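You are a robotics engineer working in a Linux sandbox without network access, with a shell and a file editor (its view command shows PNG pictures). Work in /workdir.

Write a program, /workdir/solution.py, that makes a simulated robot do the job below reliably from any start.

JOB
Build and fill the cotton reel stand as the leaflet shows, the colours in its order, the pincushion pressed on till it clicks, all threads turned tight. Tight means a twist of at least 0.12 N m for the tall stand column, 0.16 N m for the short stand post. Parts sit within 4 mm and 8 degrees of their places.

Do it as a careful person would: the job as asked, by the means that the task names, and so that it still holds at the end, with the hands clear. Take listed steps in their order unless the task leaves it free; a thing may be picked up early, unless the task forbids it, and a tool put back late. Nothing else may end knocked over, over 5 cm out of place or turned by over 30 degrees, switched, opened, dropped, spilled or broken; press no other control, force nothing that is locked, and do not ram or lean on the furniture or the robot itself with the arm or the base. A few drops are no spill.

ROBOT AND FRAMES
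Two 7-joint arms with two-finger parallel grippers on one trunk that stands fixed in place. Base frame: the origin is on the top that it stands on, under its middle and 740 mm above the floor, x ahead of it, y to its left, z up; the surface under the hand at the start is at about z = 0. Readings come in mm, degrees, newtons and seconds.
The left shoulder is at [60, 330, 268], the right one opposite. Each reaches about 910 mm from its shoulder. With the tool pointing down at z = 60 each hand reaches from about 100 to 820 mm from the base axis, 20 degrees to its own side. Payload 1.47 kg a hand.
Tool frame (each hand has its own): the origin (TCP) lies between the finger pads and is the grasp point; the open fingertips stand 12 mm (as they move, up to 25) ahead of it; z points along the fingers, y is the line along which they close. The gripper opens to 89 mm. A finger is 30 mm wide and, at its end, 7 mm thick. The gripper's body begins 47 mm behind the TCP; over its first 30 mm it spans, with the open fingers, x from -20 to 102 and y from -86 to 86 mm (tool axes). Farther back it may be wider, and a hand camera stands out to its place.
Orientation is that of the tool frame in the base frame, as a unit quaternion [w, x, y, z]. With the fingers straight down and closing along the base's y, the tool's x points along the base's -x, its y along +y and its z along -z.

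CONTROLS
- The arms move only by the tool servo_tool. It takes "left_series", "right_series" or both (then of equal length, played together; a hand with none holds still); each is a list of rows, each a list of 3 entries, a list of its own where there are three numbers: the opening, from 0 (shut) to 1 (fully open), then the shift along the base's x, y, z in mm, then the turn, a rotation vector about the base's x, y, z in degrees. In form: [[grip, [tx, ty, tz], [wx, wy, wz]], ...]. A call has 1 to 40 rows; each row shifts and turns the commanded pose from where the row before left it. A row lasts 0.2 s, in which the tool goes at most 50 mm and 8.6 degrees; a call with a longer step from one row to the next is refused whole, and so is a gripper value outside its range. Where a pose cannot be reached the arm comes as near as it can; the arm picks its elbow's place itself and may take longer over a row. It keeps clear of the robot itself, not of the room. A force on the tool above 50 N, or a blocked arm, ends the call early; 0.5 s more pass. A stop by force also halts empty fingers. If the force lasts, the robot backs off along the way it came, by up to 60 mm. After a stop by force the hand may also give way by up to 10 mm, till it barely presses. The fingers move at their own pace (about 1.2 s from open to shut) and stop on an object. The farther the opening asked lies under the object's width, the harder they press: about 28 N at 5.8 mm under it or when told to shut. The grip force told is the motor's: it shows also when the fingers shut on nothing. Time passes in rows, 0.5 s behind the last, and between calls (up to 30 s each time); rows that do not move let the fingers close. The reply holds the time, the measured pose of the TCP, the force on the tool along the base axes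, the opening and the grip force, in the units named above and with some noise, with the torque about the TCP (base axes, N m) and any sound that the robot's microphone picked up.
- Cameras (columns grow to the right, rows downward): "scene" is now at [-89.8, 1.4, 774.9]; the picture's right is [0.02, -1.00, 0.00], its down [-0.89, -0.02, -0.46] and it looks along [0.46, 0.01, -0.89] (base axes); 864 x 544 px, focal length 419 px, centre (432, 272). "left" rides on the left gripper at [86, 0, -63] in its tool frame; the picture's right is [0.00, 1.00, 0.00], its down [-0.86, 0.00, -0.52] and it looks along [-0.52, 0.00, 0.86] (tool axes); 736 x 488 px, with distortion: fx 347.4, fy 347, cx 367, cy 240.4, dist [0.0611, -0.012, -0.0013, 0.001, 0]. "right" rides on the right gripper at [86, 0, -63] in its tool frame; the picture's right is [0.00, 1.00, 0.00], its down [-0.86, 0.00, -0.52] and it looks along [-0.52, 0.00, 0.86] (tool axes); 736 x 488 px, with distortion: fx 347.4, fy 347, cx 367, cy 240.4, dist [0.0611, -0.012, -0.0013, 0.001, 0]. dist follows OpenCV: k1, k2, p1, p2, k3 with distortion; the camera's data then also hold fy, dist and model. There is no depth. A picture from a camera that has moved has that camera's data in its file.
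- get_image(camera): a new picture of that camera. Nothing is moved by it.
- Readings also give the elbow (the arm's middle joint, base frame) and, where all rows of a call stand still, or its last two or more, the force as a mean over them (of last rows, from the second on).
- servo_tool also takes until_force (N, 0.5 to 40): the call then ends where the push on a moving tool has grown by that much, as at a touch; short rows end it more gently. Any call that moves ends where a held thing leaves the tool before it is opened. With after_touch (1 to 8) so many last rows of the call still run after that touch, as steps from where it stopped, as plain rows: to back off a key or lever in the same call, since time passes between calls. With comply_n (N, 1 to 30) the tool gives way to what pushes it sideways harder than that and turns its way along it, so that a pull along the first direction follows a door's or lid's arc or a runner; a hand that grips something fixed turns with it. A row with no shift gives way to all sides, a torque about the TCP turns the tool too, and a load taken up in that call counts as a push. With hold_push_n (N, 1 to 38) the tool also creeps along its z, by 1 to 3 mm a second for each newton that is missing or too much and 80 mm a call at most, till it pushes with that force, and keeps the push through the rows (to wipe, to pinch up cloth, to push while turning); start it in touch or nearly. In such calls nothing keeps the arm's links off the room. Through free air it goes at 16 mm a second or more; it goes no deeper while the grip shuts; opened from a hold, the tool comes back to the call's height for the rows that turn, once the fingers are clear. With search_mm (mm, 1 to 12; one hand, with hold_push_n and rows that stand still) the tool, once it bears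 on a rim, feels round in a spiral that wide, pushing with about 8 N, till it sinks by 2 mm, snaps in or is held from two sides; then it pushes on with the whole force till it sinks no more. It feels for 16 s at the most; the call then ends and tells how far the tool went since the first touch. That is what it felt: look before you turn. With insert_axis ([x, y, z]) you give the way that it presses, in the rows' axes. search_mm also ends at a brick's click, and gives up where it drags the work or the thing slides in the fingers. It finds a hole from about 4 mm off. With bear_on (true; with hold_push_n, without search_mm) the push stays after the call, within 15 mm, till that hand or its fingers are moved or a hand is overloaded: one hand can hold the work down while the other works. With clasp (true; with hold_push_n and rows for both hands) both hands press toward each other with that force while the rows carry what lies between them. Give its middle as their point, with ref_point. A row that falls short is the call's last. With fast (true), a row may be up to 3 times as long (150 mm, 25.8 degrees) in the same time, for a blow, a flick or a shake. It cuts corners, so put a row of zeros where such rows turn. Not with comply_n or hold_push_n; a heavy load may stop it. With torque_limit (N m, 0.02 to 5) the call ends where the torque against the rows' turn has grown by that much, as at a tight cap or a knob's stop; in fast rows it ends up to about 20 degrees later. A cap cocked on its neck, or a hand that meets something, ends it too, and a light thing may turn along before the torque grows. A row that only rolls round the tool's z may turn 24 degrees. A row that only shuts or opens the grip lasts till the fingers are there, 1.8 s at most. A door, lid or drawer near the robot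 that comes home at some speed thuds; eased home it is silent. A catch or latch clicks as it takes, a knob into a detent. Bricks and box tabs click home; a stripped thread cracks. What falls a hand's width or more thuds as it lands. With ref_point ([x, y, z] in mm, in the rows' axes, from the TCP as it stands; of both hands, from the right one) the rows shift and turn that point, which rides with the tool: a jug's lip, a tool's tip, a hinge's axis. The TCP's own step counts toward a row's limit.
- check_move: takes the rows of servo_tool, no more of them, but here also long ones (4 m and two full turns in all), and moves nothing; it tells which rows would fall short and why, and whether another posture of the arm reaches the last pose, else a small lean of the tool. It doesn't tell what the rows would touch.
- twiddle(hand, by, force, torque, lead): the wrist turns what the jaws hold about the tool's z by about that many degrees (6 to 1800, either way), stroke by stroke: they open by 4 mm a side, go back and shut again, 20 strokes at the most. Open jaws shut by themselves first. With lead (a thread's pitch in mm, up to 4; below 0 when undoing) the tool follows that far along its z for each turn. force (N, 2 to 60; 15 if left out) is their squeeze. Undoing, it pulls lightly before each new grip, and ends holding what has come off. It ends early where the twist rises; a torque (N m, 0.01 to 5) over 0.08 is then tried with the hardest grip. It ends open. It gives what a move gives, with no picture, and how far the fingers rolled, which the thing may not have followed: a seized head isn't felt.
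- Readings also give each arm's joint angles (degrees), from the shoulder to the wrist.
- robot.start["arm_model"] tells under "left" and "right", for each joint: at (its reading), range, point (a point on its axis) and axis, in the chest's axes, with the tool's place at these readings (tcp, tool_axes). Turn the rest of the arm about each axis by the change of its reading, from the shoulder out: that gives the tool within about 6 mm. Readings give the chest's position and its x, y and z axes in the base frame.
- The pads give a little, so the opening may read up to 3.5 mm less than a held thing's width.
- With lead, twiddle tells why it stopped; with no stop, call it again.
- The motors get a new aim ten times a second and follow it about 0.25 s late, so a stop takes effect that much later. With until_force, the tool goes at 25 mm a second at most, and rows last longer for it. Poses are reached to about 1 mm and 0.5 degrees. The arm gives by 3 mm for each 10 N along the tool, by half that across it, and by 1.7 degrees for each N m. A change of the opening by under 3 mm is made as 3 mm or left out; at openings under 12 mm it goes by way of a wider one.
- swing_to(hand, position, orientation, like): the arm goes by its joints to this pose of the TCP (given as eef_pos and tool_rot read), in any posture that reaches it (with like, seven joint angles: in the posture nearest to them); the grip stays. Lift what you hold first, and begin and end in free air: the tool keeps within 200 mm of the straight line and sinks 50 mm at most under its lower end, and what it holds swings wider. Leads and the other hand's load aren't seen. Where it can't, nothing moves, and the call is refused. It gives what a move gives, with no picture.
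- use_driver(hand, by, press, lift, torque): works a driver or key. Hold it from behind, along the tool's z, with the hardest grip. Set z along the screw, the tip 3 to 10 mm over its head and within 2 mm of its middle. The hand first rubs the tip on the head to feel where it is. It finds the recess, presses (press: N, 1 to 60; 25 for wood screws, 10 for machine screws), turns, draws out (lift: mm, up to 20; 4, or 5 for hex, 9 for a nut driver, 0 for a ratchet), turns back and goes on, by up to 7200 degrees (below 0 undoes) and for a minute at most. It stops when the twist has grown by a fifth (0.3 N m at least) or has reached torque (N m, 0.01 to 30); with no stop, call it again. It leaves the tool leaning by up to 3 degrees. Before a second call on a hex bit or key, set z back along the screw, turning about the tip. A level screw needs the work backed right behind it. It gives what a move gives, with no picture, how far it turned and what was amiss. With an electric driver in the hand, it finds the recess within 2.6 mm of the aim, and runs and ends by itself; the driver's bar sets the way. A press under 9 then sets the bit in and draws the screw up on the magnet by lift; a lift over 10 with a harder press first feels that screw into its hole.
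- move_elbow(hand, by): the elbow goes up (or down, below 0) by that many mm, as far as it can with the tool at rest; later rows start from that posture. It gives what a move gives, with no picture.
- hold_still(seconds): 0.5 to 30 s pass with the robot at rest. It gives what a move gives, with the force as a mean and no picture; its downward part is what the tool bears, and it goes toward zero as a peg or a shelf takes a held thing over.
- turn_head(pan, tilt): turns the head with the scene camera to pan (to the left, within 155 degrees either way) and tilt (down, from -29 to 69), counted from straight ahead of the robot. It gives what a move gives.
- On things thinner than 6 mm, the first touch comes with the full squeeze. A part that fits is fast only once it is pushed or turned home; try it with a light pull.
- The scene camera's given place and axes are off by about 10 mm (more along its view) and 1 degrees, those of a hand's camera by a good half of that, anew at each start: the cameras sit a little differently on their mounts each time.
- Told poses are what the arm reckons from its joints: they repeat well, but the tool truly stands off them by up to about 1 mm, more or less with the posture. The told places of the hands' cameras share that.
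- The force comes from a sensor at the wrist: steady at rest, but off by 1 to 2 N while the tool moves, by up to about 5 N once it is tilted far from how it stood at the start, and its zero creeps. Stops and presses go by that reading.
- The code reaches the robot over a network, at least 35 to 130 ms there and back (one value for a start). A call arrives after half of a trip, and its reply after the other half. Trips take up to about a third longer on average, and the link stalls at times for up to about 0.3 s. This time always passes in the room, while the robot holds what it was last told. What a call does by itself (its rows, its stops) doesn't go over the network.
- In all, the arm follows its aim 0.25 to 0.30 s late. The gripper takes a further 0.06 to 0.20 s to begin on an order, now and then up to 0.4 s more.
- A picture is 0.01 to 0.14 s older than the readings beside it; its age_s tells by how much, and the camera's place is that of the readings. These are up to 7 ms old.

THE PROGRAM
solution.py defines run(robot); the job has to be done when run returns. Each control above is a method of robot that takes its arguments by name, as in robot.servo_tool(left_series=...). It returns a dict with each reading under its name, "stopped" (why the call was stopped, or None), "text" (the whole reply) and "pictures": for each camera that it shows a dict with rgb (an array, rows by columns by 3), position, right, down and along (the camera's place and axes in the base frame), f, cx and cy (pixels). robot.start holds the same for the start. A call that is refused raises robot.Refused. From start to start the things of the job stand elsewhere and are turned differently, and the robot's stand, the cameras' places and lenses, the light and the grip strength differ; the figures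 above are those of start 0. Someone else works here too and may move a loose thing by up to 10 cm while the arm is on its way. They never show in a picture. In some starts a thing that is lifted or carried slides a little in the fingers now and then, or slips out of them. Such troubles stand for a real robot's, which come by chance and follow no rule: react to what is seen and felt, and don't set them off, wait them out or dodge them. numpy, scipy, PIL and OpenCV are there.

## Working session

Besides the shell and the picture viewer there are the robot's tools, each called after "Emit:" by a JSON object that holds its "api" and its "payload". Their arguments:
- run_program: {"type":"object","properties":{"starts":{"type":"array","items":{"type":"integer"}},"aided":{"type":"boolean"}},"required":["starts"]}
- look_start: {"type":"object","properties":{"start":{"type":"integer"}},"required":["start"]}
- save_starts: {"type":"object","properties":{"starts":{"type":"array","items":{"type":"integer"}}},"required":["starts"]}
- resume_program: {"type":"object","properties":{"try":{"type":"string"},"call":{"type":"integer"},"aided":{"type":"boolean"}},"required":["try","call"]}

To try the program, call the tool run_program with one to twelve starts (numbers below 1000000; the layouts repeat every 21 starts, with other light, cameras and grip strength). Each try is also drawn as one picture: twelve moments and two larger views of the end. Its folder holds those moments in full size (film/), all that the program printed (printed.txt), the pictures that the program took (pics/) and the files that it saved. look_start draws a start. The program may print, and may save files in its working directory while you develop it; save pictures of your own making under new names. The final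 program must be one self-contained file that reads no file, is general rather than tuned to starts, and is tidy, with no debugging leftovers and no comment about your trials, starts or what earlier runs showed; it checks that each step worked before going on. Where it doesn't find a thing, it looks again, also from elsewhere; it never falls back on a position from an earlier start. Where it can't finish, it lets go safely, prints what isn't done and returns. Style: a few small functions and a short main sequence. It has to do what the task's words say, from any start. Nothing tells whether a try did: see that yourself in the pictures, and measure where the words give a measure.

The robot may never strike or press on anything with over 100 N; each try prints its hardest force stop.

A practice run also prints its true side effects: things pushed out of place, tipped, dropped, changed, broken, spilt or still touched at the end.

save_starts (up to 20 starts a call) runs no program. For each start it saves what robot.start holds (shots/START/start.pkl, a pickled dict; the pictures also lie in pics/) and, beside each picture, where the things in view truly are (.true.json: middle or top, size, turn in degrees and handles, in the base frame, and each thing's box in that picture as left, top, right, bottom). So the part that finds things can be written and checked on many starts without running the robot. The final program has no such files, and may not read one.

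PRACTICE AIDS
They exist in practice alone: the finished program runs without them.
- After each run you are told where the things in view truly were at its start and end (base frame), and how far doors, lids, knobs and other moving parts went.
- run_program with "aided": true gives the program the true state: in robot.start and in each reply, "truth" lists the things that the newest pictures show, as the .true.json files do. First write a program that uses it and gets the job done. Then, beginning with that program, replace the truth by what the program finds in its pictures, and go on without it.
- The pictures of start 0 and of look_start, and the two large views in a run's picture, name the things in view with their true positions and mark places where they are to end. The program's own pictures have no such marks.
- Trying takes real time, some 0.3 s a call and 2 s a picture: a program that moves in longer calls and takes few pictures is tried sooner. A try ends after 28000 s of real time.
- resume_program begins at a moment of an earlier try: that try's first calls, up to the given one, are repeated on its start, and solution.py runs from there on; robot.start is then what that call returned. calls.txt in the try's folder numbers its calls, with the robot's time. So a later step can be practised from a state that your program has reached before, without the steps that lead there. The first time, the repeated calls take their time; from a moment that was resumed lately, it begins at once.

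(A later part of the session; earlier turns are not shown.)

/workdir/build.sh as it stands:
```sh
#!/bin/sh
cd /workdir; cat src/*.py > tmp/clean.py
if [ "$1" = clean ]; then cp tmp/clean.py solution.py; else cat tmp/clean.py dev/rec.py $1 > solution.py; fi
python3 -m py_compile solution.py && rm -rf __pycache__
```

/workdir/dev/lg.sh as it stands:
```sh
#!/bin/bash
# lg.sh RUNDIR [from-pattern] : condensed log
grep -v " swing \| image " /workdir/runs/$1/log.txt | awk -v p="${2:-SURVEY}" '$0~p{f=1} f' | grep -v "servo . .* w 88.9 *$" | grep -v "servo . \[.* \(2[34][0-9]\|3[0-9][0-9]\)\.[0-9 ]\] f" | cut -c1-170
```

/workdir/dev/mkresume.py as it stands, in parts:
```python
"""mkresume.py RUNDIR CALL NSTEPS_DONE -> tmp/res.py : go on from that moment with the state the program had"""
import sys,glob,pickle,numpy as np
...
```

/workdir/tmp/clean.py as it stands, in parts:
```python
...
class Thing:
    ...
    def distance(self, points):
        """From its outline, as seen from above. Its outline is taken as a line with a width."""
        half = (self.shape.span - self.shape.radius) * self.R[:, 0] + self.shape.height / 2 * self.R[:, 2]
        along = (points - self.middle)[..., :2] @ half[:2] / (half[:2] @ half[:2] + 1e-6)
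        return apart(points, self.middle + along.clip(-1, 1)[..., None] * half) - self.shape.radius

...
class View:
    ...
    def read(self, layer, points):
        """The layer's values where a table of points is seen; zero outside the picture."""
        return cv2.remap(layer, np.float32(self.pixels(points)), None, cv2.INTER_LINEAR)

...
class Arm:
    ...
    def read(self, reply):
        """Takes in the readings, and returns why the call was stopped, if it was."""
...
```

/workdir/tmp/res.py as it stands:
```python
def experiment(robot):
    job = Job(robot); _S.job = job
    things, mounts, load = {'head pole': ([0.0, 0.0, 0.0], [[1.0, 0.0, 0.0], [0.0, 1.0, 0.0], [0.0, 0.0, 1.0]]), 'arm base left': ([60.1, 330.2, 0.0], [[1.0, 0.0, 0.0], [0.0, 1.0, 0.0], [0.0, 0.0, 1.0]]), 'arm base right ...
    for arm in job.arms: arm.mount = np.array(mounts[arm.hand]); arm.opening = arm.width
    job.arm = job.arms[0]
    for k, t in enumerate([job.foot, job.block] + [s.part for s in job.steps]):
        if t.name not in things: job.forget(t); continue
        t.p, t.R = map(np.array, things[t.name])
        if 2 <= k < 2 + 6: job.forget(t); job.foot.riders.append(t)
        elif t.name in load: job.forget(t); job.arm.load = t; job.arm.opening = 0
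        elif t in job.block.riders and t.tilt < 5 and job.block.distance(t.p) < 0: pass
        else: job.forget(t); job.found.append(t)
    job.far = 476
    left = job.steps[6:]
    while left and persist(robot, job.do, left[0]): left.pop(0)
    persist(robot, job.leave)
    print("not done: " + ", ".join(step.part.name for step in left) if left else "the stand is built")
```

```bash
cd /workdir && dev/lg.sh 045_start70 FETCH | head -90; grep -c REFUSED runs/045_start70/log.txt
```

```text
FETCH t540 large red reel large red reel
SEARCH t540 large red reel
   detect large red reel [ 64.6 168.7   0. ] e0.56 c0.81 true-est [1.4 1.3 0. ] tilt 0
HOVER t577 large red reel large red reel
   grip left cost 6.5 285 15 tilt 0 dir 0 [ 64.6 168.7  21. ]
   #27 t578 servo l [ 65.6 165.5 142.7] f [0.6 0.6 0.8] tz 0.02 w 46.1    
   fit large red reel 2+0 d [1.3 1.  0. ] [0. 0. 0.] e0.59 c0.68 true-est [0.1 0.4 0. ] tilt 0
   #30 t580 servo l [ 66.5 167.5  82.2] f [0.9 0.8 0.6] tz 0.02 w 46.1    
   fit large red reel 2+0 d [-0.1  0.2  0. ] [0. 0. 0.] e0.61 c0.78 true-est [0.2 0.2 0. ] tilt 0
   #33 t584 servo l [ 66.8 166.5  55. ] f [0.8 0.7 0.9] tz 0.03 w 46.1 5    
   #34 t584 servo l [ 66.7 166.2  47.1] f [0.7 0.4 0.7] tz 0.02 w 46.1 5    
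   #35 t586 servo l [ 66.7 166.4  47.1] f [0.7 0.7 1. ] tz 0.02 w 31.3    
   #36 t587 servo l [ 66.6 166.9  77.5] f [0.6 0.7 0. ] tz 0.02 w 31.3    
AIM t587 left large red reel
   #37 t589 servo l [ 66.6 166.9 296.3] f [0.7 0.5 0. ] tz 0.02 w 0.0 stopped in row 5 (left hand): the held thing left the tool thud  
SEEN_IN_PLACE t589 left large red reel
   fit foot 2+1 d [0. 0. 0.] [0. 0. 0.] e0.00 c0.00 true-est [-0.   0.1  6. ] tilt 0 dyaw -0.5
   fit large red reel 2+0 d [0. 0. 0.] [0. 0. 0.] e0.00 c0.00 true-est [ -0.2 -89.6   0. ] tilt 0
   fit foot 2+1 d [0.1 0.3 0. ] [0.  0.  0.1] e0.52 c0.70 true-est [-0.1 -0.2  6. ] tilt 0 dyaw -0.6
   fit large red reel 2+0 d [0.3 0.5 0. ] [0. 0. 0.] e0.08 c0.00 true-est [ -0.5 -90.3   0. ] tilt 0
   fit foot 2+1 d [-0.4 -0.2  0. ] [ 0.   0.  -0.1] e0.52 c0.76 true-est [0.3 0.  6. ] tilt 0 dyaw -0.5
   fit large red reel 2+0 d [0.3 1.1 0. ] [0. 0. 0.] e0.09 c0.00 true-est [ -0.2 -90.7   0. ] tilt 0
   fit foot 2+1 d [-0.   0.1  0. ] [ 0.  0. -0.] e0.54 c0.75 true-est [ 0.3 -0.1  6. ] tilt 0 dyaw -0.5
   fit large red reel 2+0 d [0.1 0.5 0. ] [0. 0. 0.] e0.08 c0.00 true-est [ -0.  -90.2   0. ] tilt 0
PRINT the large red reel slipped out of the fingers
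FETCH t608 large red reel large red reel
SEARCH t608 large red reel
   detect large red reel [ 81.6 156.2   0. ] e0.59 c0.80 true-est [0.4 0.8 0. ] tilt 0
HOVER t655 large red reel large red reel
   grip left cost 6.4 60 -15 tilt 0 dir 0 [ 81.6 156.2  21. ]
   #79 t657 servo l [ 80.1 154.5 142.4] f [0.6 0.3 0.6] tz 0.01 w 45.2    
   fit large red reel 2+0 d [0.4 1.3 0. ] [0. 0. 0.] e0.58 c0.87 true-est [-0.  -0.5  0. ] tilt 0
   #82 t659 servo l [ 80.2 154.6  82.2] f [0.5 0.1 0.3] tz 0.01 w 45.2    
   fit large red reel 2+0 d [0.1 0.1 0. ] [0. 0. 0.] e0.56 c0.90 true-est [-0.1 -0.7  0. ] tilt 0
   #85 t662 servo l [ 80.8 153.8  55.6] f [0.4 0.5 0.4] tz 0.00 w 45.2 5    
   #86 t663 servo l [ 80.8 155.7  46.5] f [0.4 0.3 0.3] tz 0.00 w 45.2 5    
   #87 t664 servo l [ 80.8 155.8  46.5] f [0.3 0.4 0.5] tz 0.00 w 31.6    
   #88 t666 servo l [ 80.9 155.8  76.3] f [ 0.7  0.5 -0.1] tz 0.01 w 31.6    
AIM t666 left large red reel
   #92 t674 servo l [196.3  81.9 161. ] f [-0.2  0.7  0.1] tz 0.01 w 30.7    
   held large red reel [0.2 3.1 0.1] [0. 0. 0.] e0.58 true-est [ 1.1  0.1 -0.4] tilt 0 SLID
   fit foot 2+1 d [-0.2 -0.1  0. ] [ 0.   0.  -0.2] e0.51 c0.68 true-est [0.5 0.1 6. ] tilt 0 dyaw -0.3
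   fit brass pin 2 0+2 d [0. 0. 0.] [0.5 0.1 0. ] e0.64 c0.50 true-est [0.  0.6 0. ] tilt 0
INSERT t675 left large red reel
   #95 t676 servo l [196.5  78.3 130.6] f [-0.3  0.9  0.5] tz 0.01 w 30.7    
   #96 t677 servo l [196.3  78.2 120.1] f [-0.2  0.7  0.2] tz 0.01 w 30.7    
   #97 t684 servo l [196.6  77.8  67. ] f [0.1 1.  0.8] tz 0.00 w 30.7 7 stopped in row 29 (left hand): touch   
   fit foot 2+1 d [0.1 0.  0. ] [0.  0.  0.1] e0.50 c0.60 true-est [0.4 0.  6. ] tilt 0 dyaw -0.4
   #100 t686 servo l [196.6  77.7  67. ] f [-0.1  0.7  0.3] tz 0.00 w 41.2    
SEEN_IN_PLACE t686 left large red reel
   #101 t687 servo l [196.3  78.1  96.7] f [-0.2  0.7  0. ] tz 0.00 w 41.2    
   #102 t688 servo l [196.3  78.7 151.9] f [0.1 0.6 0. ] tz -0.01 w 41.2    
   fit foot 2+1 d [0.1 0.2 0. ] [ 0.   0.  -0.1] e0.45 c0.64 true-est [ 0.2 -0.2  6. ] tilt 0 dyaw -0.3
   fit large red reel 2+0 d [ 0.7 -0.9  0. ] [0. 0. 0.] e0.62 c0.84 true-est [0.2 0.1 0. ] tilt 0
FETCH t689 large green reel large green reel
HOVER t693 large green reel large green reel
   grip left cost 2.2 315 0 tilt 0 dir 0 [401.4 254.2  21. ]
   #108 t695 servo l [401.1 254.1 139. ] f [-0.1  0.4  0.4] tz 0.00 w 46.1    
   fit large green reel 2+0 d [ 1.2 -0.3  0. ] [0. 0. 0.] e0.58 c0.80 true-est [0.4 0.2 0. ] tilt 0
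   #111 t697 servo l [402.7 254.   78.7] f [0.3 0.6 0.3] tz -0.01 w 46.1    
   fit large green reel 2+0 d [-0.3 -0.1  0. ] [0. 0. 0.] e0.57 c0.75 true-est [0.7 0.3 0. ] tilt 0
   #114 t700 servo l [403.2 253.3  52.4] f [-0.1  0.5  0.5] tz 0.00 w 46.1 5    
   #115 t701 servo l [402.3 253.3  44.2] f [0.  0.6 0.5] tz -0.01 w 46.1 5    
   #116 t703 servo l [402.1 253.4  44.2] f [-0.1  0.6  0.6] tz -0.01 w 30.7    
   #117 t704 servo l [401.9 253.3  74.1] f [ 0.   0.6 -0.2] tz -0.01 w 30.7    
AIM t704 left large green reel
   #118 t706 servo l [401.9 253.1 298.9] f [ 0.   0.4 -0.2] tz -0.02 w 30.7    
   #121 t709 servo l [286.8  79.  158.5] f [-0.3  0.6  0.2] tz -0.01 w 30.7    
   held large green reel [-0.3 -0.7  0. ] [0. 0. 0.] e0.62 true-est [ 0.3 -0.4  0.7] tilt 0 
   fit foot 2+1 d [ 0.2 -0.7  0. ] [0.  0.  0.1] e0.50 c0.59 true-est [0.  0.5 6. ] tilt 0 dyaw -0.4
   fit brass pin 1 0+2 d [0. 0. 0.] [ 0.1 -0.4 -0. ] e0.65 c0.20 true-est [-0.4  0.1  0. ] tilt 0
INSERT t710 left large green reel
   #124 t712 servo l [286.9  77.9 128.4] f [-0.2  0.7  0.3] tz -0.02 w 30.7    
   #125 t713 servo l [285.8  78.5 117.3] f [0.  0.6 0.1] tz -0.01 w 30.7    
   #126 t720 servo l [286.1  78.3  64.1] f [-0.3  0.7  1.4] tz 0.00 w 30.7 7 stopped in row 30 (left hand): touch   
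   fit foot 2+1 d [0.1 0.1 0. ] [0.  0.  0.1] e0.43 c0.35 true-est [-0.1  0.4  6. ] tilt 0 dyaw -0.5
   #129 t722 servo l [286.1  78.3  64. ] f [0.  0.6 0.6] tz -0.01 w 41.2    
SEEN_IN_PLACE t722 left large green reel
   #130 t723 servo l [285.8  79.5  94.2] f [0.  0.4 0.1] tz -0.01 w 41.2    
   #131 t724 servo l [285.8  78.9 149.1] f [0.1 0.7 0.3] tz 0.00 w 41.2    
   fit foot 2+1 d [-0.1  0.1  0. ] [ 0.   0.  -0.1] e0.38 c0.57 true-est [0.  0.3 6. ] tilt 0 dyaw -0.4
   fit large green reel 2+0 d [-0.7 -0.7  0. ] [0. 0. 0.] e0.56 c0.81 true-est [0.1 0.4 0. ] tilt 0
FETCH t725 large blue reel large blue reel
   #134 t728 servo l [285.7  79.1 299.5] f [0.1 0.4 0.2] tz -0.01 w 41.2    
HOVER t729 large blue reel large blue reel
   grip left cost 7.7 270 30 tilt 0 dir 0 [125.6 191.6  21. ]
   #137 t730 servo l [126.1 185.9 143.6] f [0.8 0.9 0. ] tz 0.05 w 46.1    
   fit large blue reel 2+0 d [1.4 0.1 0. ] [0. 0. 0.] e0.57 c0.74 true-est [-0.   0.2  0. ] tilt 0
   #140 t733 servo l [126.4 186.4  83.2] f [0.9 0.8 0.8] tz 0.06 w 46.1    
   fit large blue reel 2+0 d [-0.3  0.5  0. ] [0. 0. 0.] e0.60 c0.77 true-est [ 0.3 -0.3  0. ] tilt 0
0
```

View /workdir/runs/045_start70/film.png

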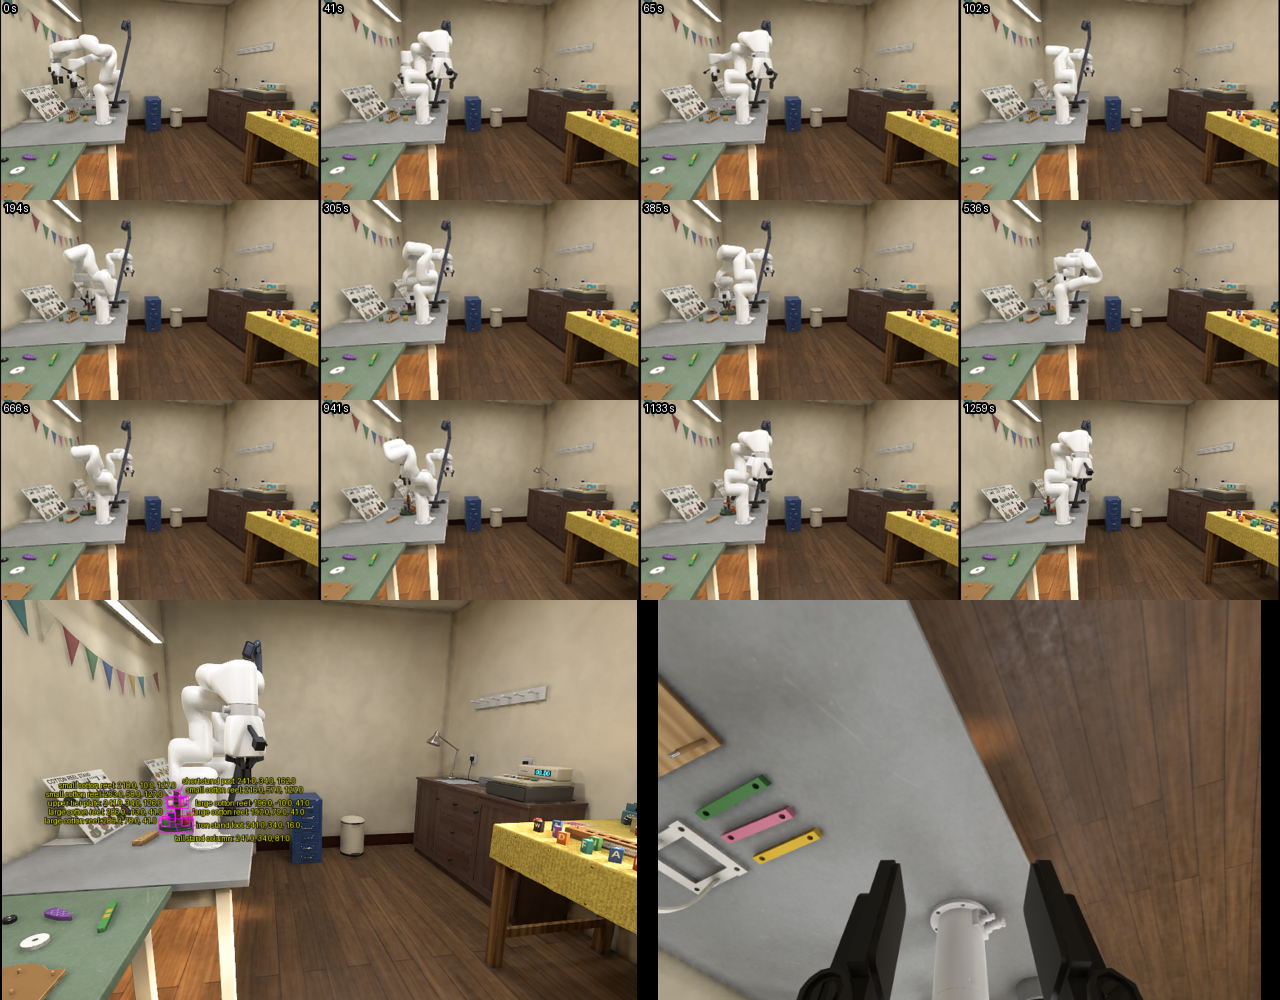

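```bash
cd /workdir && python3 - <<'E'
s=open('tmp/res.py').read()
s=s.replace("    left = job.steps[6:]\n",'''    left = job.steps[6:9]
    red, blue, real = job.steps[6].part, job.steps[8].part, job.grips
    job.grips = lambda part, goal=None: [] if part is red and blue.distance(red.middle) < 70 else real(part, goal)
''')
open('tmp/res2.py','w').write(s)
E
./build.sh tmp/res2.py
```

```text
(no output)
```

Emit:
{"api": "resume_program", "payload": {"try": "044_start70", "call": 333, "aided": true}}

```text
start 70: the program ran to its end; ended at 731 s after 136 calls; force stops 0; side effects: none; picture: runs/046_start70/film.png
truly, at the start (base frame, mm): iron stand foot middle [241.0, 34.0, 16.0], turned -91.0 degrees; brass reel pin middle [326.0, 287.0, 37.0], turned 81.0 degrees; brass reel pin middle [321.0, 253.0, 37.0], turned 81.0 degrees; brass reel pin middle [316.0, 220.0, 37.0], turned 81.0 degrees; brass reel pin middle [311.0, 186.0, 37.0], turned 81.0 degrees; large cotton reel middle [403.0, 254.0, 21.0], turned 91.0 degrees; large cotton reel middle [211.0, 267.0, 21.0], turned 174.0 degrees; upper tier plate middle [410.0, -3.0, 21.0], turned -80.0 degrees; small cotton reel middle [361.0, -231.0, 14.0], turned 95.0 degrees; small cotton reel middle [443.0, -151.0, 14.0], turned 156.0 degrees; small cotton reel middle [363.0, -345.0, 14.0], turned 111.0 degrees; small cotton reel middle [378.0, -113.0, 14.0], turned -44.0 degrees; pincushion middle [245.0, -156.0, 18.0], turned 3.0 degrees; reel stand leaflet middle [596.0, 46.0, 133.0], turned -91.0 degrees; pin block middle [319.0, 236.0, 11.0], turned -99.0 degrees
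truly, at the end (base frame, mm): iron stand foot middle [241.0, 34.0, 16.0], turned -91.0 degrees; brass reel pin middle [285.0, -12.0, 38.0], turned -1.0 degrees; brass reel pin middle [195.0, -11.0, 38.0], turned 59.0 degrees; brass reel pin middle [286.0, 78.0, 38.0], turned 56.0 degrees; large cotton reel middle [285.0, -12.0, 41.0], turned 91.0 degrees; large cotton reel middle [287.0, 78.0, 41.0], turned 30.0 degrees; large cotton reel middle [197.0, 78.0, 41.0], turned -166.0 degrees; large cotton reel middle [196.0, -10.0, 41.0], turned 114.0 degrees; upper tier plate middle [410.0, -3.0, 21.0], turned -80.0 degrees; small cotton reel middle [361.0, -231.0, 14.0], turned 95.0 degrees; small cotton reel middle [443.0, -151.0, 14.0], turned 156.0 degrees; small cotton reel middle [378.0, -113.0, 14.0], turned -44.0 degrees; tall stand column middle [241.0, 34.0, 81.0], turned -112.0 degrees; short stand post middle [93.0, 7.0, 31.0], turned 84.0 degrees; pincushion middle [245.0, -156.0, 18.0], turned 3.0 degrees
t731 the stand is built
```

```bash
cd /workdir && grep -E "^(FETCH|HOVER|PUT_DOWN|AIM|PRINT|SEARCH)|grip (left|right)|REFUSED" runs/046_start70/log.txt
```

```text
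FETCH t540 large red reel large red reel
SEARCH t540 large red reel
HOVER t580 large blue reel large blue reel
   grip left cost 6.5 330 30 tilt 0 dir 0 [125.6 191.6  21. ]
PUT_DOWN t590 left large blue reel
HOVER t618 large red reel large red reel
   grip left cost 6.3 285 15 tilt 0 dir 0 [ 64.6 168.6  21. ]
AIM t628 left large red reel
FETCH t650 large green reel large green reel
HOVER t654 large green reel large green reel
   grip left cost 2.2 315 0 tilt 0 dir 0 [401.4 254.2  21. ]
AIM t665 left large green reel
FETCH t686 large blue reel large blue reel
HOVER t690 large blue reel large blue reel
   grip left cost 2.5 15 0 tilt 0 dir -60 [402.7 120.   21. ]
AIM t701 left large blue reel
PRINT the stand is built
```

```bash
cd /workdir && ./build.sh && cp -r src tmp/src_046
```

```text
(no output)
```

Emit:
{"api": "run_program", "payload": {"starts": [76,77,78,79,80,81,82,84], "aided": true}}

```text
start 76: the program ran to its end; ended at 1029 s after 601 calls; force stops 0; side effects: none; picture: runs/047_start76/film.png
truly, at the start (base frame, mm): iron stand foot middle [280.0, -31.0, 16.0], turned -94.0 degrees; brass reel pin middle [346.0, 276.0, 37.0], turned 93.0 degrees; brass reel pin middle [348.0, 242.0, 37.0], turned 93.0 degrees; brass reel pin middle [350.0, 208.0, 37.0], turned 93.0 degrees; brass reel pin middle [352.0, 174.0, 37.0], turned 93.0 degrees; large cotton reel middle [271.0, 317.0, 21.0], turned 53.0 degrees; large cotton reel middle [128.0, 188.0, 21.0], turned -94.0 degrees; large cotton reel middle [109.0, -31.0, 21.0], turned -64.0 degrees; large cotton reel middle [228.0, 154.0, 21.0], turned -71.0 degrees; upper tier plate middle [447.0, -5.0, 21.0], turned 66.0 degrees; small cotton reel middle [413.0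, -369.0, 14.0], turned -72.0 degrees; small cotton reel middle [378.0, -251.0, 14.0], turned 165.0 degrees; tall stand column middle [203.0, -181.0, 61.0], turned 73.0 degrees; short stand post middle [289.0, -299.0, 31.0], turned -36.0 degrees; pincushion middle [287.0, -225.0, 18.0], turned -103.0 degrees; pin block middle [349.0, 225.0, 11.0], turned -87.0 degrees
truly, at the end (base frame, mm): iron stand foot middle [280.0, -31.0, 16.0], turned -94.0 degrees; brass reel pin middle [328.0, 11.0, 38.0], turned 55.0 degrees; brass reel pin middle [232.0, -74.0, 38.0], turned 17.0 degrees; brass reel pin middle [323.0, -80.0, 38.0], turned 42.0 degrees; large cotton reel middle [323.0, -80.0, 41.0], turned -11.0 degrees; large cotton reel middle [327.0, 10.0, 41.0], turned -37.0 degrees; large cotton reel middle [239.0, 16.0, 41.0], turned -157.0 degrees; large cotton reel middle [233.0, -74.0, 41.0], turned -69.0 degrees; upper tier plate middle [280.0, -32.0, 126.0], turned 90.0 degrees; small cotton reel middle [258.0, -9.0, 127.0], turned 70.0 degrees; small cotton reel middle [304.0, -8.0, 127.0], turned 12.0 degrees; small cotton reel middle [304.0, -55.0, 127.0], turned -105.0 degrees; small cotton reel middle [258.0, -55.0, 127.0], turned -3.0 degrees; tall stand column middle [280.0, -31.0, 81.0], turned 86.0 degrees; short stand post middle [280.0, -31.0, 162.0], turned -35.0 degrees; pincushion middle [280.0, -32.0, 202.0], turned -75.0 degrees
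t1029 the stand is built

start 77: the program ran to its end; ended at 1007 s after 598 calls; force stops 0; side effects: none; picture: runs/047_start77/film.png
truly, at the start (base frame, mm): iron stand foot middle [270.0, -30.0, 16.0], turned -93.0 degrees; brass reel pin middle [366.0, 258.0, 37.0], turned 76.0 degrees; brass reel pin middle [357.0, 226.0, 37.0], turned 76.0 degrees; brass reel pin middle [349.0, 193.0, 37.0], turned 76.0 degrees; brass reel pin middle [341.0, 160.0, 37.0], turned 76.0 degrees; large cotton reel middle [488.0, 141.0, 21.0], turned 103.0 degrees; large cotton reel middle [265.0, 129.0, 21.0], turned -110.0 degrees; large cotton reel middle [89.0, 223.0, 21.0], turned -75.0 degrees; large cotton reel middle [167.0, 233.0, 21.0], turned 80.0 degrees; upper tier plate middle [445.0, -21.0, 21.0], turned 168.0 degrees; small cotton reel middle [421.0, 93.0, 14.0], turned 170.0 degrees; small cotton reel middle [237.0, -176.0, 14.0], turned -36.0 degrees; small cotton reel middle [126.0, -20.0, 14.0], turned 30.0 degrees; small cotton reel middle [106.0, -216.0, 14.0], turned 57.0 degrees; tall stand column middle [133.0, 64.0, 61.0], turned 111.0 degrees; short stand post middle [450.0, -295.0, 31.0], turned 81.0 degrees
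truly, at the end (base frame, mm): iron stand foot middle [270.0, -30.0, 16.0], turned -94.0 degrees; brass reel pin middle [312.0, -78.0, 38.0], turned 11.0 degrees; brass reel pin middle [222.0, -72.0, 38.0], turned 55.0 degrees; brass reel pin middle [318.0, 12.0, 38.0], turned 68.0 degrees; large cotton reel middle [312.0, -78.0, 41.0], turned 175.0 degrees; large cotton reel middle [318.0, 11.0, 41.0], turned -174.0 degrees; large cotton reel middle [228.0, 17.0, 41.0], turned 57.0 degrees; large cotton reel middle [222.0, -73.0, 41.0], turned 31.0 degrees; upper tier plate middle [270.0, -30.0, 126.0], turned 179.0 degrees; small cotton reel middle [247.0, -6.0, 127.0], turned -118.0 degrees; small cotton reel middle [247.0, -54.0, 127.0], turned -83.0 degrees; small cotton reel middle [293.0, -54.0, 127.0], turned 71.0 degrees; small cotton reel middle [293.0, -7.0, 127.0], turned 24.0 degrees; tall stand column middle [270.0, -30.0, 81.0], turned 123.0 degrees; short stand post middle [270.0, -30.0, 162.0], turned 72.0 degrees; pincushion middle [270.0, -30.0, 202.0], turned -164.0 degrees
t1006 the stand is built

start 78: the program ran to its end; ended at 1064 s after 593 calls; force stops 0; side effects: none; picture: runs/047_start78/film.png
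truly, at the start (base frame, mm): iron stand foot middle [287.0, 39.0, 16.0], turned 176.0 degrees; brass reel pin middle [482.0, 274.0, 37.0], turned 96.0 degrees; brass reel pin middle [486.0, 240.0, 37.0], turned 96.0 degrees; brass reel pin middle [489.0, 206.0, 37.0], turned 96.0 degrees; brass reel pin middle [493.0, 172.0, 37.0], turned 96.0 degrees; large cotton reel middle [7.0, 228.0, 21.0], turned -101.0 degrees; large cotton reel middle [285.0, 220.0, 21.0], turned 104.0 degrees; large cotton reel middle [444.0, 398.0, 21.0], turned -57.0 degrees; large cotton reel middle [196.0, 299.0, 21.0], turned 118.0 degrees; upper tier plate middle [465.0, 11.0, 21.0], turned 96.0 degrees; small cotton reel middle [254.0, -109.0, 14.0], turned -9.0 degrees; tall stand column middle [481.0, -98.0, 61.0], turned -73.0 degrees; short stand post middle [337.0, -205.0, 31.0], turned -34.0 degrees; pin block middle [487.0, 223.0, 11.0], turned -84.0 degrees; reel stand leaflet middle [642.0, 80.0, 133.0], turned -90.0 degrees
truly, at the end (base frame, mm): iron stand foot middle [287.0, 39.0, 16.0], turned 176.0 degrees; brass reel pin middle [336.0, 81.0, 38.0], turned 176.0 degrees; brass reel pin middle [238.0, -3.0, 38.0], turned 55.0 degrees; brass reel pin middle [329.0, -10.0, 38.0], turned 86.0 degrees; large cotton reel middle [329.0, -10.0, 41.0], turned -46.0 degrees; large cotton reel middle [336.0, 80.0, 41.0], turned 25.0 degrees; large cotton reel middle [246.0, 87.0, 41.0], turned -167.0 degrees; large cotton reel middle [239.0, -2.0, 41.0], turned 69.0 degrees; upper tier plate middle [287.0, 39.0, 126.0], turned 88.0 degrees; small cotton reel middle [265.0, 63.0, 127.0], turned -9.0 degrees; small cotton reel middle [264.0, 17.0, 127.0], turned -74.0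 degrees; small cotton reel middle [310.0, 14.0, 127.0], turned -82.0 degrees; small cotton reel middle [311.0, 61.0, 127.0], turned 27.0 degrees; tall stand column middle [287.0, 39.0, 81.0], turned -78.0 degrees; short stand post middle [287.0, 39.0, 162.0], turned -47.0 degrees; pincushion middle [287.0, 39.0, 202.0], turned -133.0 degrees
t1064 the stand is built

start 79: the program ran to its end; ended at 642 s after 331 calls; force stops 0; side effects: none; picture: runs/047_start79/film.png
truly, at the start (base frame, mm): iron stand foot middle [228.0, 130.0, 16.0], turned -90.0 degrees; brass reel pin middle [296.0, 363.0, 37.0], turned 83.0 degrees; brass reel pin middle [292.0, 329.0, 37.0], turned 83.0 degrees; brass reel pin middle [288.0, 295.0, 37.0], turned 83.0 degrees; brass reel pin middle [285.0, 262.0, 37.0], turned 83.0 degrees; large cotton reel middle [199.0, -19.0, 21.0], turned -155.0 degrees; large cotton reel middle [212.0, 286.0, 21.0], turned -87.0 degrees; large cotton reel middle [283.0, 481.0, 21.0], turned 17.0 degrees; large cotton reel middle [106.0, 425.0, 21.0], turned 168.0 degrees; upper tier plate middle [395.0, 167.0, 21.0], turned 180.0 degrees; small cotton reel middle [410.0, -187.0, 14.0], turned -75.0 degrees; small cotton reel middle [64.0, 49.0, 14.0], turned 178.0 degrees; small cotton reel middle [284.0, -21.0, 14.0], turned 27.0 degrees; tall stand column middle [352.0, -19.0, 61.0], turned 103.0 degrees; short stand post middle [218.0, -229.0, 31.0], turned -140.0 degrees; pincushion middle [343.0, -99.0, 18.0], turned -25.0 degrees
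truly, at the end (base frame, mm): iron stand foot middle [228.0, 131.0, 16.0], turned -90.0 degrees; brass reel pin middle [272.0, 176.0, 38.0], turned -178.0 degrees; large cotton reel middle [199.0, -19.0, 21.0], turned -155.0 degrees; large cotton reel middle [212.0, 286.0, 21.0], turned -87.0 degrees; large cotton reel middle [283.0, 481.0, 21.0], turned 17.0 degrees; large cotton reel middle [471.0, 242.0, 16.0], turned 141.0 degrees; upper tier plate middle [367.0, 192.0, 21.0], turned -98.0 degrees; small cotton reel middle [410.0, -187.0, 14.0], turned -75.0 degrees; small cotton reel middle [64.0, 49.0, 14.0], turned 178.0 degrees; small cotton reel middle [284.0, -21.0, 14.0], turned 27.0 degrees; short stand post middle [218.0, -229.0, 31.0], turned -140.0 degrees; pincushion middle [343.0, -99.0, 18.0], turned -25.0 degrees
t515 the large yellow reel slipped out of the fingers
t630 no hand can get at the large yellow reel
t630 no hand can get at the large yellow reel
t630 no hand can get at the large yellow reel
t630 no hand can get at the large yellow reel
t630 no hand can get at the large yellow reel
t630 no hand can get at the large yellow reel
t630 no hand can get at the large yellow reel
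t642 not done: large yellow reel, large red reel, large green reel, large blue reel, upper tier plate, short stand post, small white reel 1, small white reel 2, small pink reel 1, small pink reel 2, pincushion

start 80: the program ran to its end; ended at 1039 s after 610 calls; force stops 0; side effects: none; picture: runs/047_start80/film.png
truly, at the start (base frame, mm): iron stand foot middle [221.0, -32.0, 16.0], turned 167.0 degrees; brass reel pin middle [377.0, 219.0, 37.0], turned 77.0 degrees; brass reel pin middle [369.0, 186.0, 37.0], turned 77.0 degrees; brass reel pin middle [361.0, 152.0, 37.0], turned 77.0 degrees; brass reel pin middle [353.0, 119.0, 37.0], turned 77.0 degrees; large cotton reel middle [288.0, 186.0, 21.0], turned -91.0 degrees; large cotton reel middle [480.0, 121.0, 21.0], turned 17.0 degrees; large cotton reel middle [277.0, 335.0, 21.0], turned -176.0 degrees; large cotton reel middle [109.0, 169.0, 21.0], turned 118.0 degrees; upper tier plate middle [413.0, -34.0, 21.0], turned -58.0 degrees; small cotton reel middle [241.0, 120.0, 14.0], turned -44.0 degrees; small cotton reel middle [407.0, -145.0, 14.0], turned -104.0 degrees; small cotton reel middle [397.0, -294.0, 14.0], turned 34.0 degrees; small cotton reel middle [433.0, 62.0, 14.0], turned -86.0 degrees; tall stand column middle [315.0, -196.0, 61.0], turned -68.0 degrees; short stand post middle [256.0, -225.0, 31.0], turned -112.0 degrees
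truly, at the end (base frame, mm): iron stand foot middle [220.0, -32.0, 16.0], turned 167.0 degrees; brass reel pin middle [254.0, -86.0, 38.0], turned 62.0 degrees; brass reel pin middle [166.0, -66.0, 38.0], turned 62.0 degrees; brass reel pin middle [187.0, 23.0, 38.0], turned 77.0 degrees; large cotton reel middle [253.0, -86.0, 41.0], turned -60.0 degrees; large cotton reel middle [187.0, 22.0, 41.0], turned -28.0 degrees; large cotton reel middle [166.0, -66.0, 41.0], turned 30.0 degrees; upper tier plate middle [220.0, -32.0, 126.0], turned -13.0 degrees; small cotton reel middle [202.0, -4.0, 127.0], turned 19.0 degrees; small cotton reel middle [191.0, -50.0, 127.0], turned -177.0 degrees; small cotton reel middle [238.0, -59.0, 127.0], turned -9.0 degrees; small cotton reel middle [247.0, -15.0, 127.0], turned -85.0 degrees; tall stand column middle [220.0, -32.0, 81.0], turned -37.0 degrees; short stand post middle [220.0, -32.0, 162.0], turned -131.0 degrees; pincushion middle [220.0, -32.0, 202.0], turned 92.0 degrees
t914 the small pink reel 1 was not where it had been
t1039 the stand is built

start 81: the program ran to its end; ended at 1110 s after 648 calls; force stops 0; side effects: none; picture: runs/047_start81/film.png
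truly, at the start (base frame, mm): iron stand foot middle [210.0, 93.0, 16.0], turned -114.0 degrees; brass reel pin middle [360.0, 266.0, 37.0], turned 90.0 degrees; brass reel pin middle [360.0, 232.0, 37.0], turned 90.0 degrees; brass reel pin middle [360.0, 198.0, 37.0], turned 90.0 degrees; brass reel pin middle [361.0, 164.0, 37.0], turned 90.0 degrees; large cotton reel middle [278.0, -115.0, 21.0], turned -96.0 degrees; large cotton reel middle [473.0, 94.0, 21.0], turned -59.0 degrees; large cotton reel middle [419.0, 100.0, 21.0], turned 177.0 degrees; large cotton reel middle [201.0, 285.0, 21.0], turned -67.0 degrees; upper tier plate middle [464.0, -217.0, 21.0], turned 109.0 degrees; small cotton reel middle [184.0, -157.0, 14.0], turned 20.0 degrees; small cotton reel middle [455.0, -106.0, 14.0], turned 155.0 degrees; small cotton reel middle [207.0, -285.0, 14.0], turned -111.0 degrees; small cotton reel middle [369.0, -194.0, 14.0], turned -149.0 degrees; tall stand column middle [492.0, 28.0, 61.0], turned 96.0 degrees; short stand post middle [351.0, -58.0, 31.0], turned -67.0 degrees
truly, at the end (base frame, mm): iron stand foot middle [211.0, 92.0, 16.0], turned -115.0 degrees; brass reel pin middle [271.0, 114.0, 38.0], turned 155.0 degrees; brass reel pin middle [190.0, 152.0, 38.0], turned 126.0 degrees; brass reel pin middle [151.0, 70.0, 38.0], turned 155.0 degrees; large cotton reel middle [233.0, 31.0, 41.0], turned -58.0 degrees; large cotton reel middle [271.0, 113.0, 41.0], turned 18.0 degrees; large cotton reel middle [190.0, 151.0, 41.0], turned 159.0 degrees; large cotton reel middle [151.0, 70.0, 41.0], turned -136.0 degrees; upper tier plate middle [211.0, 92.0, 126.0], turned -113.0 degrees; small cotton reel middle [199.0,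 122.0, 127.0], turned -170.0 degrees; small cotton reel middle [241.0, 104.0, 127.0], turned 145.0 degrees; small cotton reel middle [223.0, 62.0, 127.0], turned 177.0 degrees; small cotton reel middle [180.0, 79.0, 127.0], turned 127.0 degrees; tall stand column middle [211.0, 92.0, 81.0], turned 101.0 degrees; short stand post middle [211.0, 92.0, 162.0], turned -86.0 degrees; pincushion middle [211.0, 92.0, 202.0], turned -155.0 degrees
t520 the large green reel slipped out of the fingers
t1110 the stand is built

start 82: the program ran to its end; ended at 996 s after 582 calls; force stops 0; side effects: none; picture: runs/047_start82/film.png
truly, at the start (base frame, mm): iron stand foot middle [180.0, -12.0, 16.0], turned 12.0 degrees; brass reel pin middle [448.0, 234.0, 37.0], turned 54.0 degrees; brass reel pin middle [428.0, 206.0, 37.0], turned 54.0 degrees; brass reel pin middle [409.0, 179.0, 37.0], turned 54.0 degrees; brass reel pin middle [389.0, 151.0, 37.0], turned 54.0 degrees; large cotton reel middle [145.0, 215.0, 21.0], turned 116.0 degrees; large cotton reel middle [242.0, 204.0, 21.0], turned -172.0 degrees; large cotton reel middle [294.0, 156.0, 21.0], turned -100.0 degrees; upper tier plate middle [378.0, -49.0, 21.0], turned 34.0 degrees; small cotton reel middle [179.0, -158.0, 14.0], turned 79.0 degrees; small cotton reel middle [330.0, -252.0, 14.0], turned -95.0 degrees; small cotton reel middle [469.0, 44.0, 14.0], turned -93.0 degrees; small cotton reel middle [489.0, -158.0, 14.0], turned -26.0 degrees; pincushion middle [474.0, -290.0, 18.0], turned -97.0 degrees; reel stand leaflet middle [641.0, -53.0, 133.0], turned -87.0 degrees; pin block middle [419.0, 192.0, 11.0], turned -126.0 degrees
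truly, at the end (base frame, mm): iron stand foot middle [180.0, -12.0, 16.0], turned 12.0 degrees; brass reel pin middle [233.0, -47.0, 38.0], turned 27.0 degrees; brass reel pin middle [145.0, -65.0, 38.0], turned -78.0 degrees; brass reel pin middle [126.0, 23.0, 38.0], turned -48.0 degrees; brass reel pin middle [214.0, 42.0, 38.0], turned 87.0 degrees; large cotton reel middle [233.0, -48.0, 41.0], turned 135.0 degrees; large cotton reel middle [213.0, 41.0, 41.0], turned 158.0 degrees; large cotton reel middle [125.0, 23.0, 41.0], turned 109.0 degrees; large cotton reel middle [145.0, -65.0, 41.0], turned -73.0 degrees; upper tier plate middle [179.0, -12.0, 126.0], turned 104.0 degrees; small cotton reel middle [209.0, -29.0, 127.0], turned 16.0 degrees; small cotton reel middle [162.0, -40.0, 127.0], turned 113.0 degrees; small cotton reel middle [151.0, 4.0, 127.0], turned -21.0 degrees; tall stand column middle [180.0, -12.0, 81.0], turned -6.0 degrees; short stand post middle [180.0, -12.0, 162.0], turned 67.0 degrees; pincushion middle [180.0, -12.0, 202.0], turned -160.0 degrees
t996 the stand is built

start 84: the program ran to its end; ended at 1111 s after 611 calls; force stops 0; side effects: none; picture: runs/047_start84/film.png
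truly, at the start (base frame, mm): iron stand foot middle [271.0, -18.0, 16.0], turned -93.0 degrees; brass reel pin middle [352.0, 223.0, 37.0], turned 98.0 degrees; brass reel pin middle [357.0, 189.0, 37.0], turned 98.0 degrees; brass reel pin middle [362.0, 155.0, 37.0], turned 98.0 degrees; brass reel pin middle [367.0, 122.0, 37.0], turned 98.0 degrees; large cotton reel middle [145.0, 212.0, 21.0], turned 39.0 degrees; large cotton reel middle [267.0, 172.0, 21.0], turned -70.0 degrees; large cotton reel middle [103.0, -1.0, 21.0], turned -119.0 degrees; large cotton reel middle [372.0, 347.0, 21.0], turned -65.0 degrees; upper tier plate middle [442.0, 27.0, 21.0], turned -176.0 degrees; small cotton reel middle [349.0, -197.0, 14.0], turned 56.0 degrees; small cotton reel middle [151.0, -146.0, 14.0], turned -157.0 degrees; small cotton reel middle [305.0, -219.0, 14.0], turned 96.0 degrees; small cotton reel middle [295.0, -144.0, 14.0], turned 44.0 degrees; tall stand column middle [474.0, -240.0, 61.0], turned -83.0 degrees; short stand post middle [208.0, -171.0, 31.0], turned -61.0 degrees
truly, at the end (base frame, mm): iron stand foot middle [271.0, -18.0, 16.0], turned -93.0 degrees; brass reel pin middle [228.0, 30.0, 38.0], turned 117.0 degrees; brass reel pin middle [223.0, -60.0, 38.0], turned 85.0 degrees; brass reel pin middle [313.0, -65.0, 38.0], turned 58.0 degrees; large cotton reel middle [313.0, -66.0, 41.0], turned 37.0 degrees; large cotton reel middle [319.0, 24.0, 41.0], turned -149.0 degrees; large cotton reel middle [228.0, 31.0, 41.0], turned -93.0 degrees; large cotton reel middle [223.0, -60.0, 41.0], turned -53.0 degrees; upper tier plate middle [270.0, -17.0, 126.0], turned 179.0 degrees; small cotton reel middle [248.0, 7.0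, 127.0], turned 143.0 degrees; small cotton reel middle [247.0, -40.0, 127.0], turned 156.0 degrees; small cotton reel middle [294.0, -40.0, 127.0], turned 34.0 degrees; small cotton reel middle [295.0, 6.0, 127.0], turned 42.0 degrees; tall stand column middle [271.0, -18.0, 81.0], turned -86.0 degrees; short stand post middle [271.0, -18.0, 162.0], turned -57.0 degrees; pincushion middle [271.0, -18.0, 202.0], turned 156.0 degrees
t1111 the stand is built
```

```bash
cd /workdir && dev/lg.sh 047_start79 "FETCH.*yellow" | grep -v "fit foot" | head -70; grep -A3 "^SURVEY" runs/047_start79/log.txt | head -5; grep "detect" runs/047_start79/log.txt | head -16
```

```text
FETCH t472 large yellow reel large yellow reel
HOVER t479 large yellow reel large yellow reel
   grip left cost 7.6 60 30 tilt 0 dir 0 [106.7 424.6  21. ]
   #237 t481 servo l [109.7 430.3 144. ] f [ 0.2 -0.1 -0.1] tz 0.01 w 46.0    
   fit large yellow reel 2+0 d [-0.6 -0.   0. ] [0. 0. 0.] e0.57 c0.56 true-est [-0.   0.5  0. ] tilt 0
   #240 t483 servo l [108.7 429.2  83.3] f [ 0.   0.1 -0.2] tz 0.03 w 46.0    
   fit large yellow reel 2+0 d [-0.2 -0.5  0. ] [0. 0. 0.] e0.57 c0.76 true-est [0.1 0.9 0. ] tilt 0
   #243 t486 servo l [108.8 429.5  56.9] f [ 0.1  0.2 -0.4] tz 0.02 w 46.0 5    
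   #244 t488 servo l [108.7 429.6  49.1] f [ 0.   0.1 -0.1] tz 0.01 w 46.0 5    
   #245 t489 servo l [108.7 429.6  49.1] f [ 0.1  0.1 -0.2] tz 0.01 w 31.2    
   #246 t490 servo l [108.7 428.7  78.9] f [ 0.   0.1 -0.6] tz 0.02 w 31.2    
AIM t490 left large yellow reel
   #247 t492 servo l [108.4 429.2 299.6] f [ 0.4  0.3 -0.6] tz 0.00 w 31.2    
SEEN_IN_PLACE t496 left large yellow reel
   fit large yellow reel 2+0 d [-3.3 -0.3  0. ] [0. 0. 0.] e-0.00 c0.01 true-est [  20.1 -103.3  -20. ] tilt 0
   fit large yellow reel 2+0 d [1.1 0.7 0. ] [0. 0. 0.] e0.02 c0.01 true-est [  14.9 -103.8  -20. ] tilt 0
   fit large yellow reel 2+0 d [-1.1 -0.2  0. ] [0. 0. 0.] e0.03 c0.01 true-est [  17.6 -103.8  -20. ] tilt 0
   fit large yellow reel 2+0 d [-1.  -0.4  0. ] [0. 0. 0.] e0.05 c0.01 true-est [  17.5 -103.9  -20. ] tilt 0
PRINT the large yellow reel slipped out of the fingers
FETCH t515 large yellow reel large yellow reel
SEARCH t515 large yellow reel
   detect large yellow reel [468.  235.4   0. ] e0.14 c0.39 true-est [ 3.   6.6 -5. ] tilt 90
   fallen large yellow reel [471.6 241.3  15.8] tilt 90 dir 52 e0.50 c0.73 true-est [-0.6  0.7  0.2] tilt 90 ddir -1
   detect large yellow reel [468.8 239.7   0. ] e0.13 c0.72 true-est [ 2.2  2.3 -5. ] tilt 90
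   fallen large yellow reel [471.3 241.5  15.8] tilt 90 dir -130 e0.48 c0.87 true-est [-0.3  0.5  0.2] tilt 90 ddir 1
HOVER t603 upper tier plate upper tier plate
   grip left cost 1.0 270 0 tilt 0 dir 0 [395.  166.9  21. ]
   #311 t605 servo l [394.9 167.8 130.1] f [ 0.   0.1 -0.2] tz 0.01 w 40.8    
   fit upper tier plate 2+1 d [ 0.1 -0.2  0. ] [ 0.   0.  -0.1] e0.53 c0.45 true-est [-0.1 -0.7  0. ] tilt 0 dyaw 0.2
   #314 t607 servo l [394.7 166.4  73.4] f [-0.1  0.6 -0.6] tz 0.01 w 40.8    
   fit upper tier plate 2+1 d [ 0.1 -0.1  0. ] [0.  0.  0.2] e0.56 c0.27 true-est [-0.2 -0.5  0. ] tilt 0 dyaw -0.0
   #317 t611 servo l [395.  166.9  42.6] f [-0.1  0.3 -0.3] tz 0.00 w 40.8 5    
   #318 t612 servo l [395.5 166.6  36.1] f [ 0.2  0.1 -0.3] tz 0.01 w 40.8 5    
   #319 t613 servo l [395.2 166.3  34.8] f [ 0.  -0.1 -0.4] tz 0.01 w 26.8    
   #320 t614 servo l [396.  166.1  65.6] f [-0.1  0.  -1.2] tz 0.01 w 26.8    
PUT_DOWN t614 left upper tier plate
   #321 t618 servo l [395.5 166.3 299.4] f [-0.2  0.1 -1.3] tz 0.00 w 26.8    
   #324 t622 servo l [366.7 192.4  98.6] f [ 0.1  0.2 -1. ] tz 0.01 w 26.5    
   #325 t626 servo l [366.2 192.7  41.7] f [-0.1  0.3 -1.2] tz 0.01 w 26.5 4    
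   #326 t627 servo l [366.5 191.7  35.8] f [ 0.  -0.1 -0.2] tz 0.00 w 26.5 3 stopped in row 6 (left hand): touch   
   #327 t628 servo l [366.5 191.8  35.8] f [-0.2  0.1 -0.5] tz 0.00 w 35.5    
   #328 t630 servo l [365.8 192.1  66. ] f [ 0.1  0.5 -0.5] tz 0.01 w 35.5    
PRINT no hand can get at the large yellow reel
FETCH t630 large yellow reel large yellow reel
PRINT no hand can get at the large yellow reel
FETCH t630 large yellow reel large yellow reel
PRINT no hand can get at the large yellow reel
FETCH t630 large yellow reel large yellow reel
PRINT no hand can get at the large yellow reel
FETCH t630 large yellow reel large yellow reel
PRINT no hand can get at the large yellow reel
FETCH t630 large yellow reel large yellow reel
PRINT no hand can get at the large yellow reel
FETCH t630 large yellow reel large yellow reel
PRINT no hand can get at the large yellow reel
   #329 t636 servo l [366.3 192.3 299.4] f [ 0.1  0.1 -0.7] tz 0.01 w 35.5    
PRINT not done: large yellow reel, large red reel, large green reel, large blue reel, upper tier plate, short stand post, small white reel 1, small white reel 2, small pi
wall 633.0054640769958 cpu 71.66416174
SURVEY t0
   #1 t4 swing r [ 382.1 -566.5  300.1] f [ 0.2 -0.2  0. ] tz 0.00 w 88.8    [-18 -16 -16 121  -4  74   4]
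   #2 t6 swing r [-131.5 -737.3  329.5] f [ 0.2 -0.2  0.1] tz 0.00 w 88.8    [-92  -6 -22 106  -2  79   2]
   #3 t10 swing l [436.6 195.6 299.2] f [-0.1 -0.1  0.1] tz 0.02 w 88.8    [ 36 -28 -14 136  -9  57   7]
   detect foot [224.5 128.8   0. ] e0.37 c0.60 true-est [3.5 1.2 6. ] tilt 0 dyaw 0.1
   detect tall stand column [352.4 -19.8   0. ] e0.49 c0.42 true-est [-0.4  0.8  0. ] tilt 0
   detect upper tier plate [395.  166.9   0. ] e0.52 c0.58 true-est [0.  0.1 0. ] tilt 0 dyaw 0.1
   detect pin block [290.2 312.    0. ] e0.53 c0.75 
   detect pincushion [343.4 -98.2   0. ] e0.51 c0.66 
   detect short stand post [ 217.9 -229.2    0. ] e0.52 c0.60 true-est [0.1 0.2 0.5] tilt 0
   detect large yellow reel [106.7 424.6   0. ] e0.56 c0.32 true-est [-0.7  0.4  0. ] tilt 0
   detect large red reel [283.3 480.1   0. ] e0.60 c0.80 true-est [-0.3  0.9  0. ] tilt 0
   detect large green reel [212.3 285.6   0. ] e0.62 c0.85 true-est [-0.3  0.4  0. ] tilt 0
   detect large blue reel [198.9 -18.7   0. ] e0.58 c0.69 true-est [ 0.1 -0.3  0. ] tilt 0
   detect small white reel 1 [63.7 49.1  0. ] e0.61 c0.92 true-est [ 0.3 -0.1  0. ] tilt 0
   detect small white reel 2 [102.7 239.    0. ] e0.57 c0.94 true-est [0.3 0.  0. ] tilt 0
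   detect small pink reel 1 [284.4 -21.9   0. ] e0.52 c0.82 true-est [-0.4  0.9  0. ] tilt 0
   detect small pink reel 2 [ 410.1 -187.5    0. ] e0.38 c0.64 true-est [-0.1  0.5  0. ] tilt 0
   detect large yellow reel [468.  235.4   0. ] e0.14 c0.39 true-est [ 3.   6.6 -5. ] tilt 90
   detect large yellow reel [468.8 239.7   0. ] e0.13 c0.72 true-est [ 2.2  2.3 -5. ] tilt 90
```

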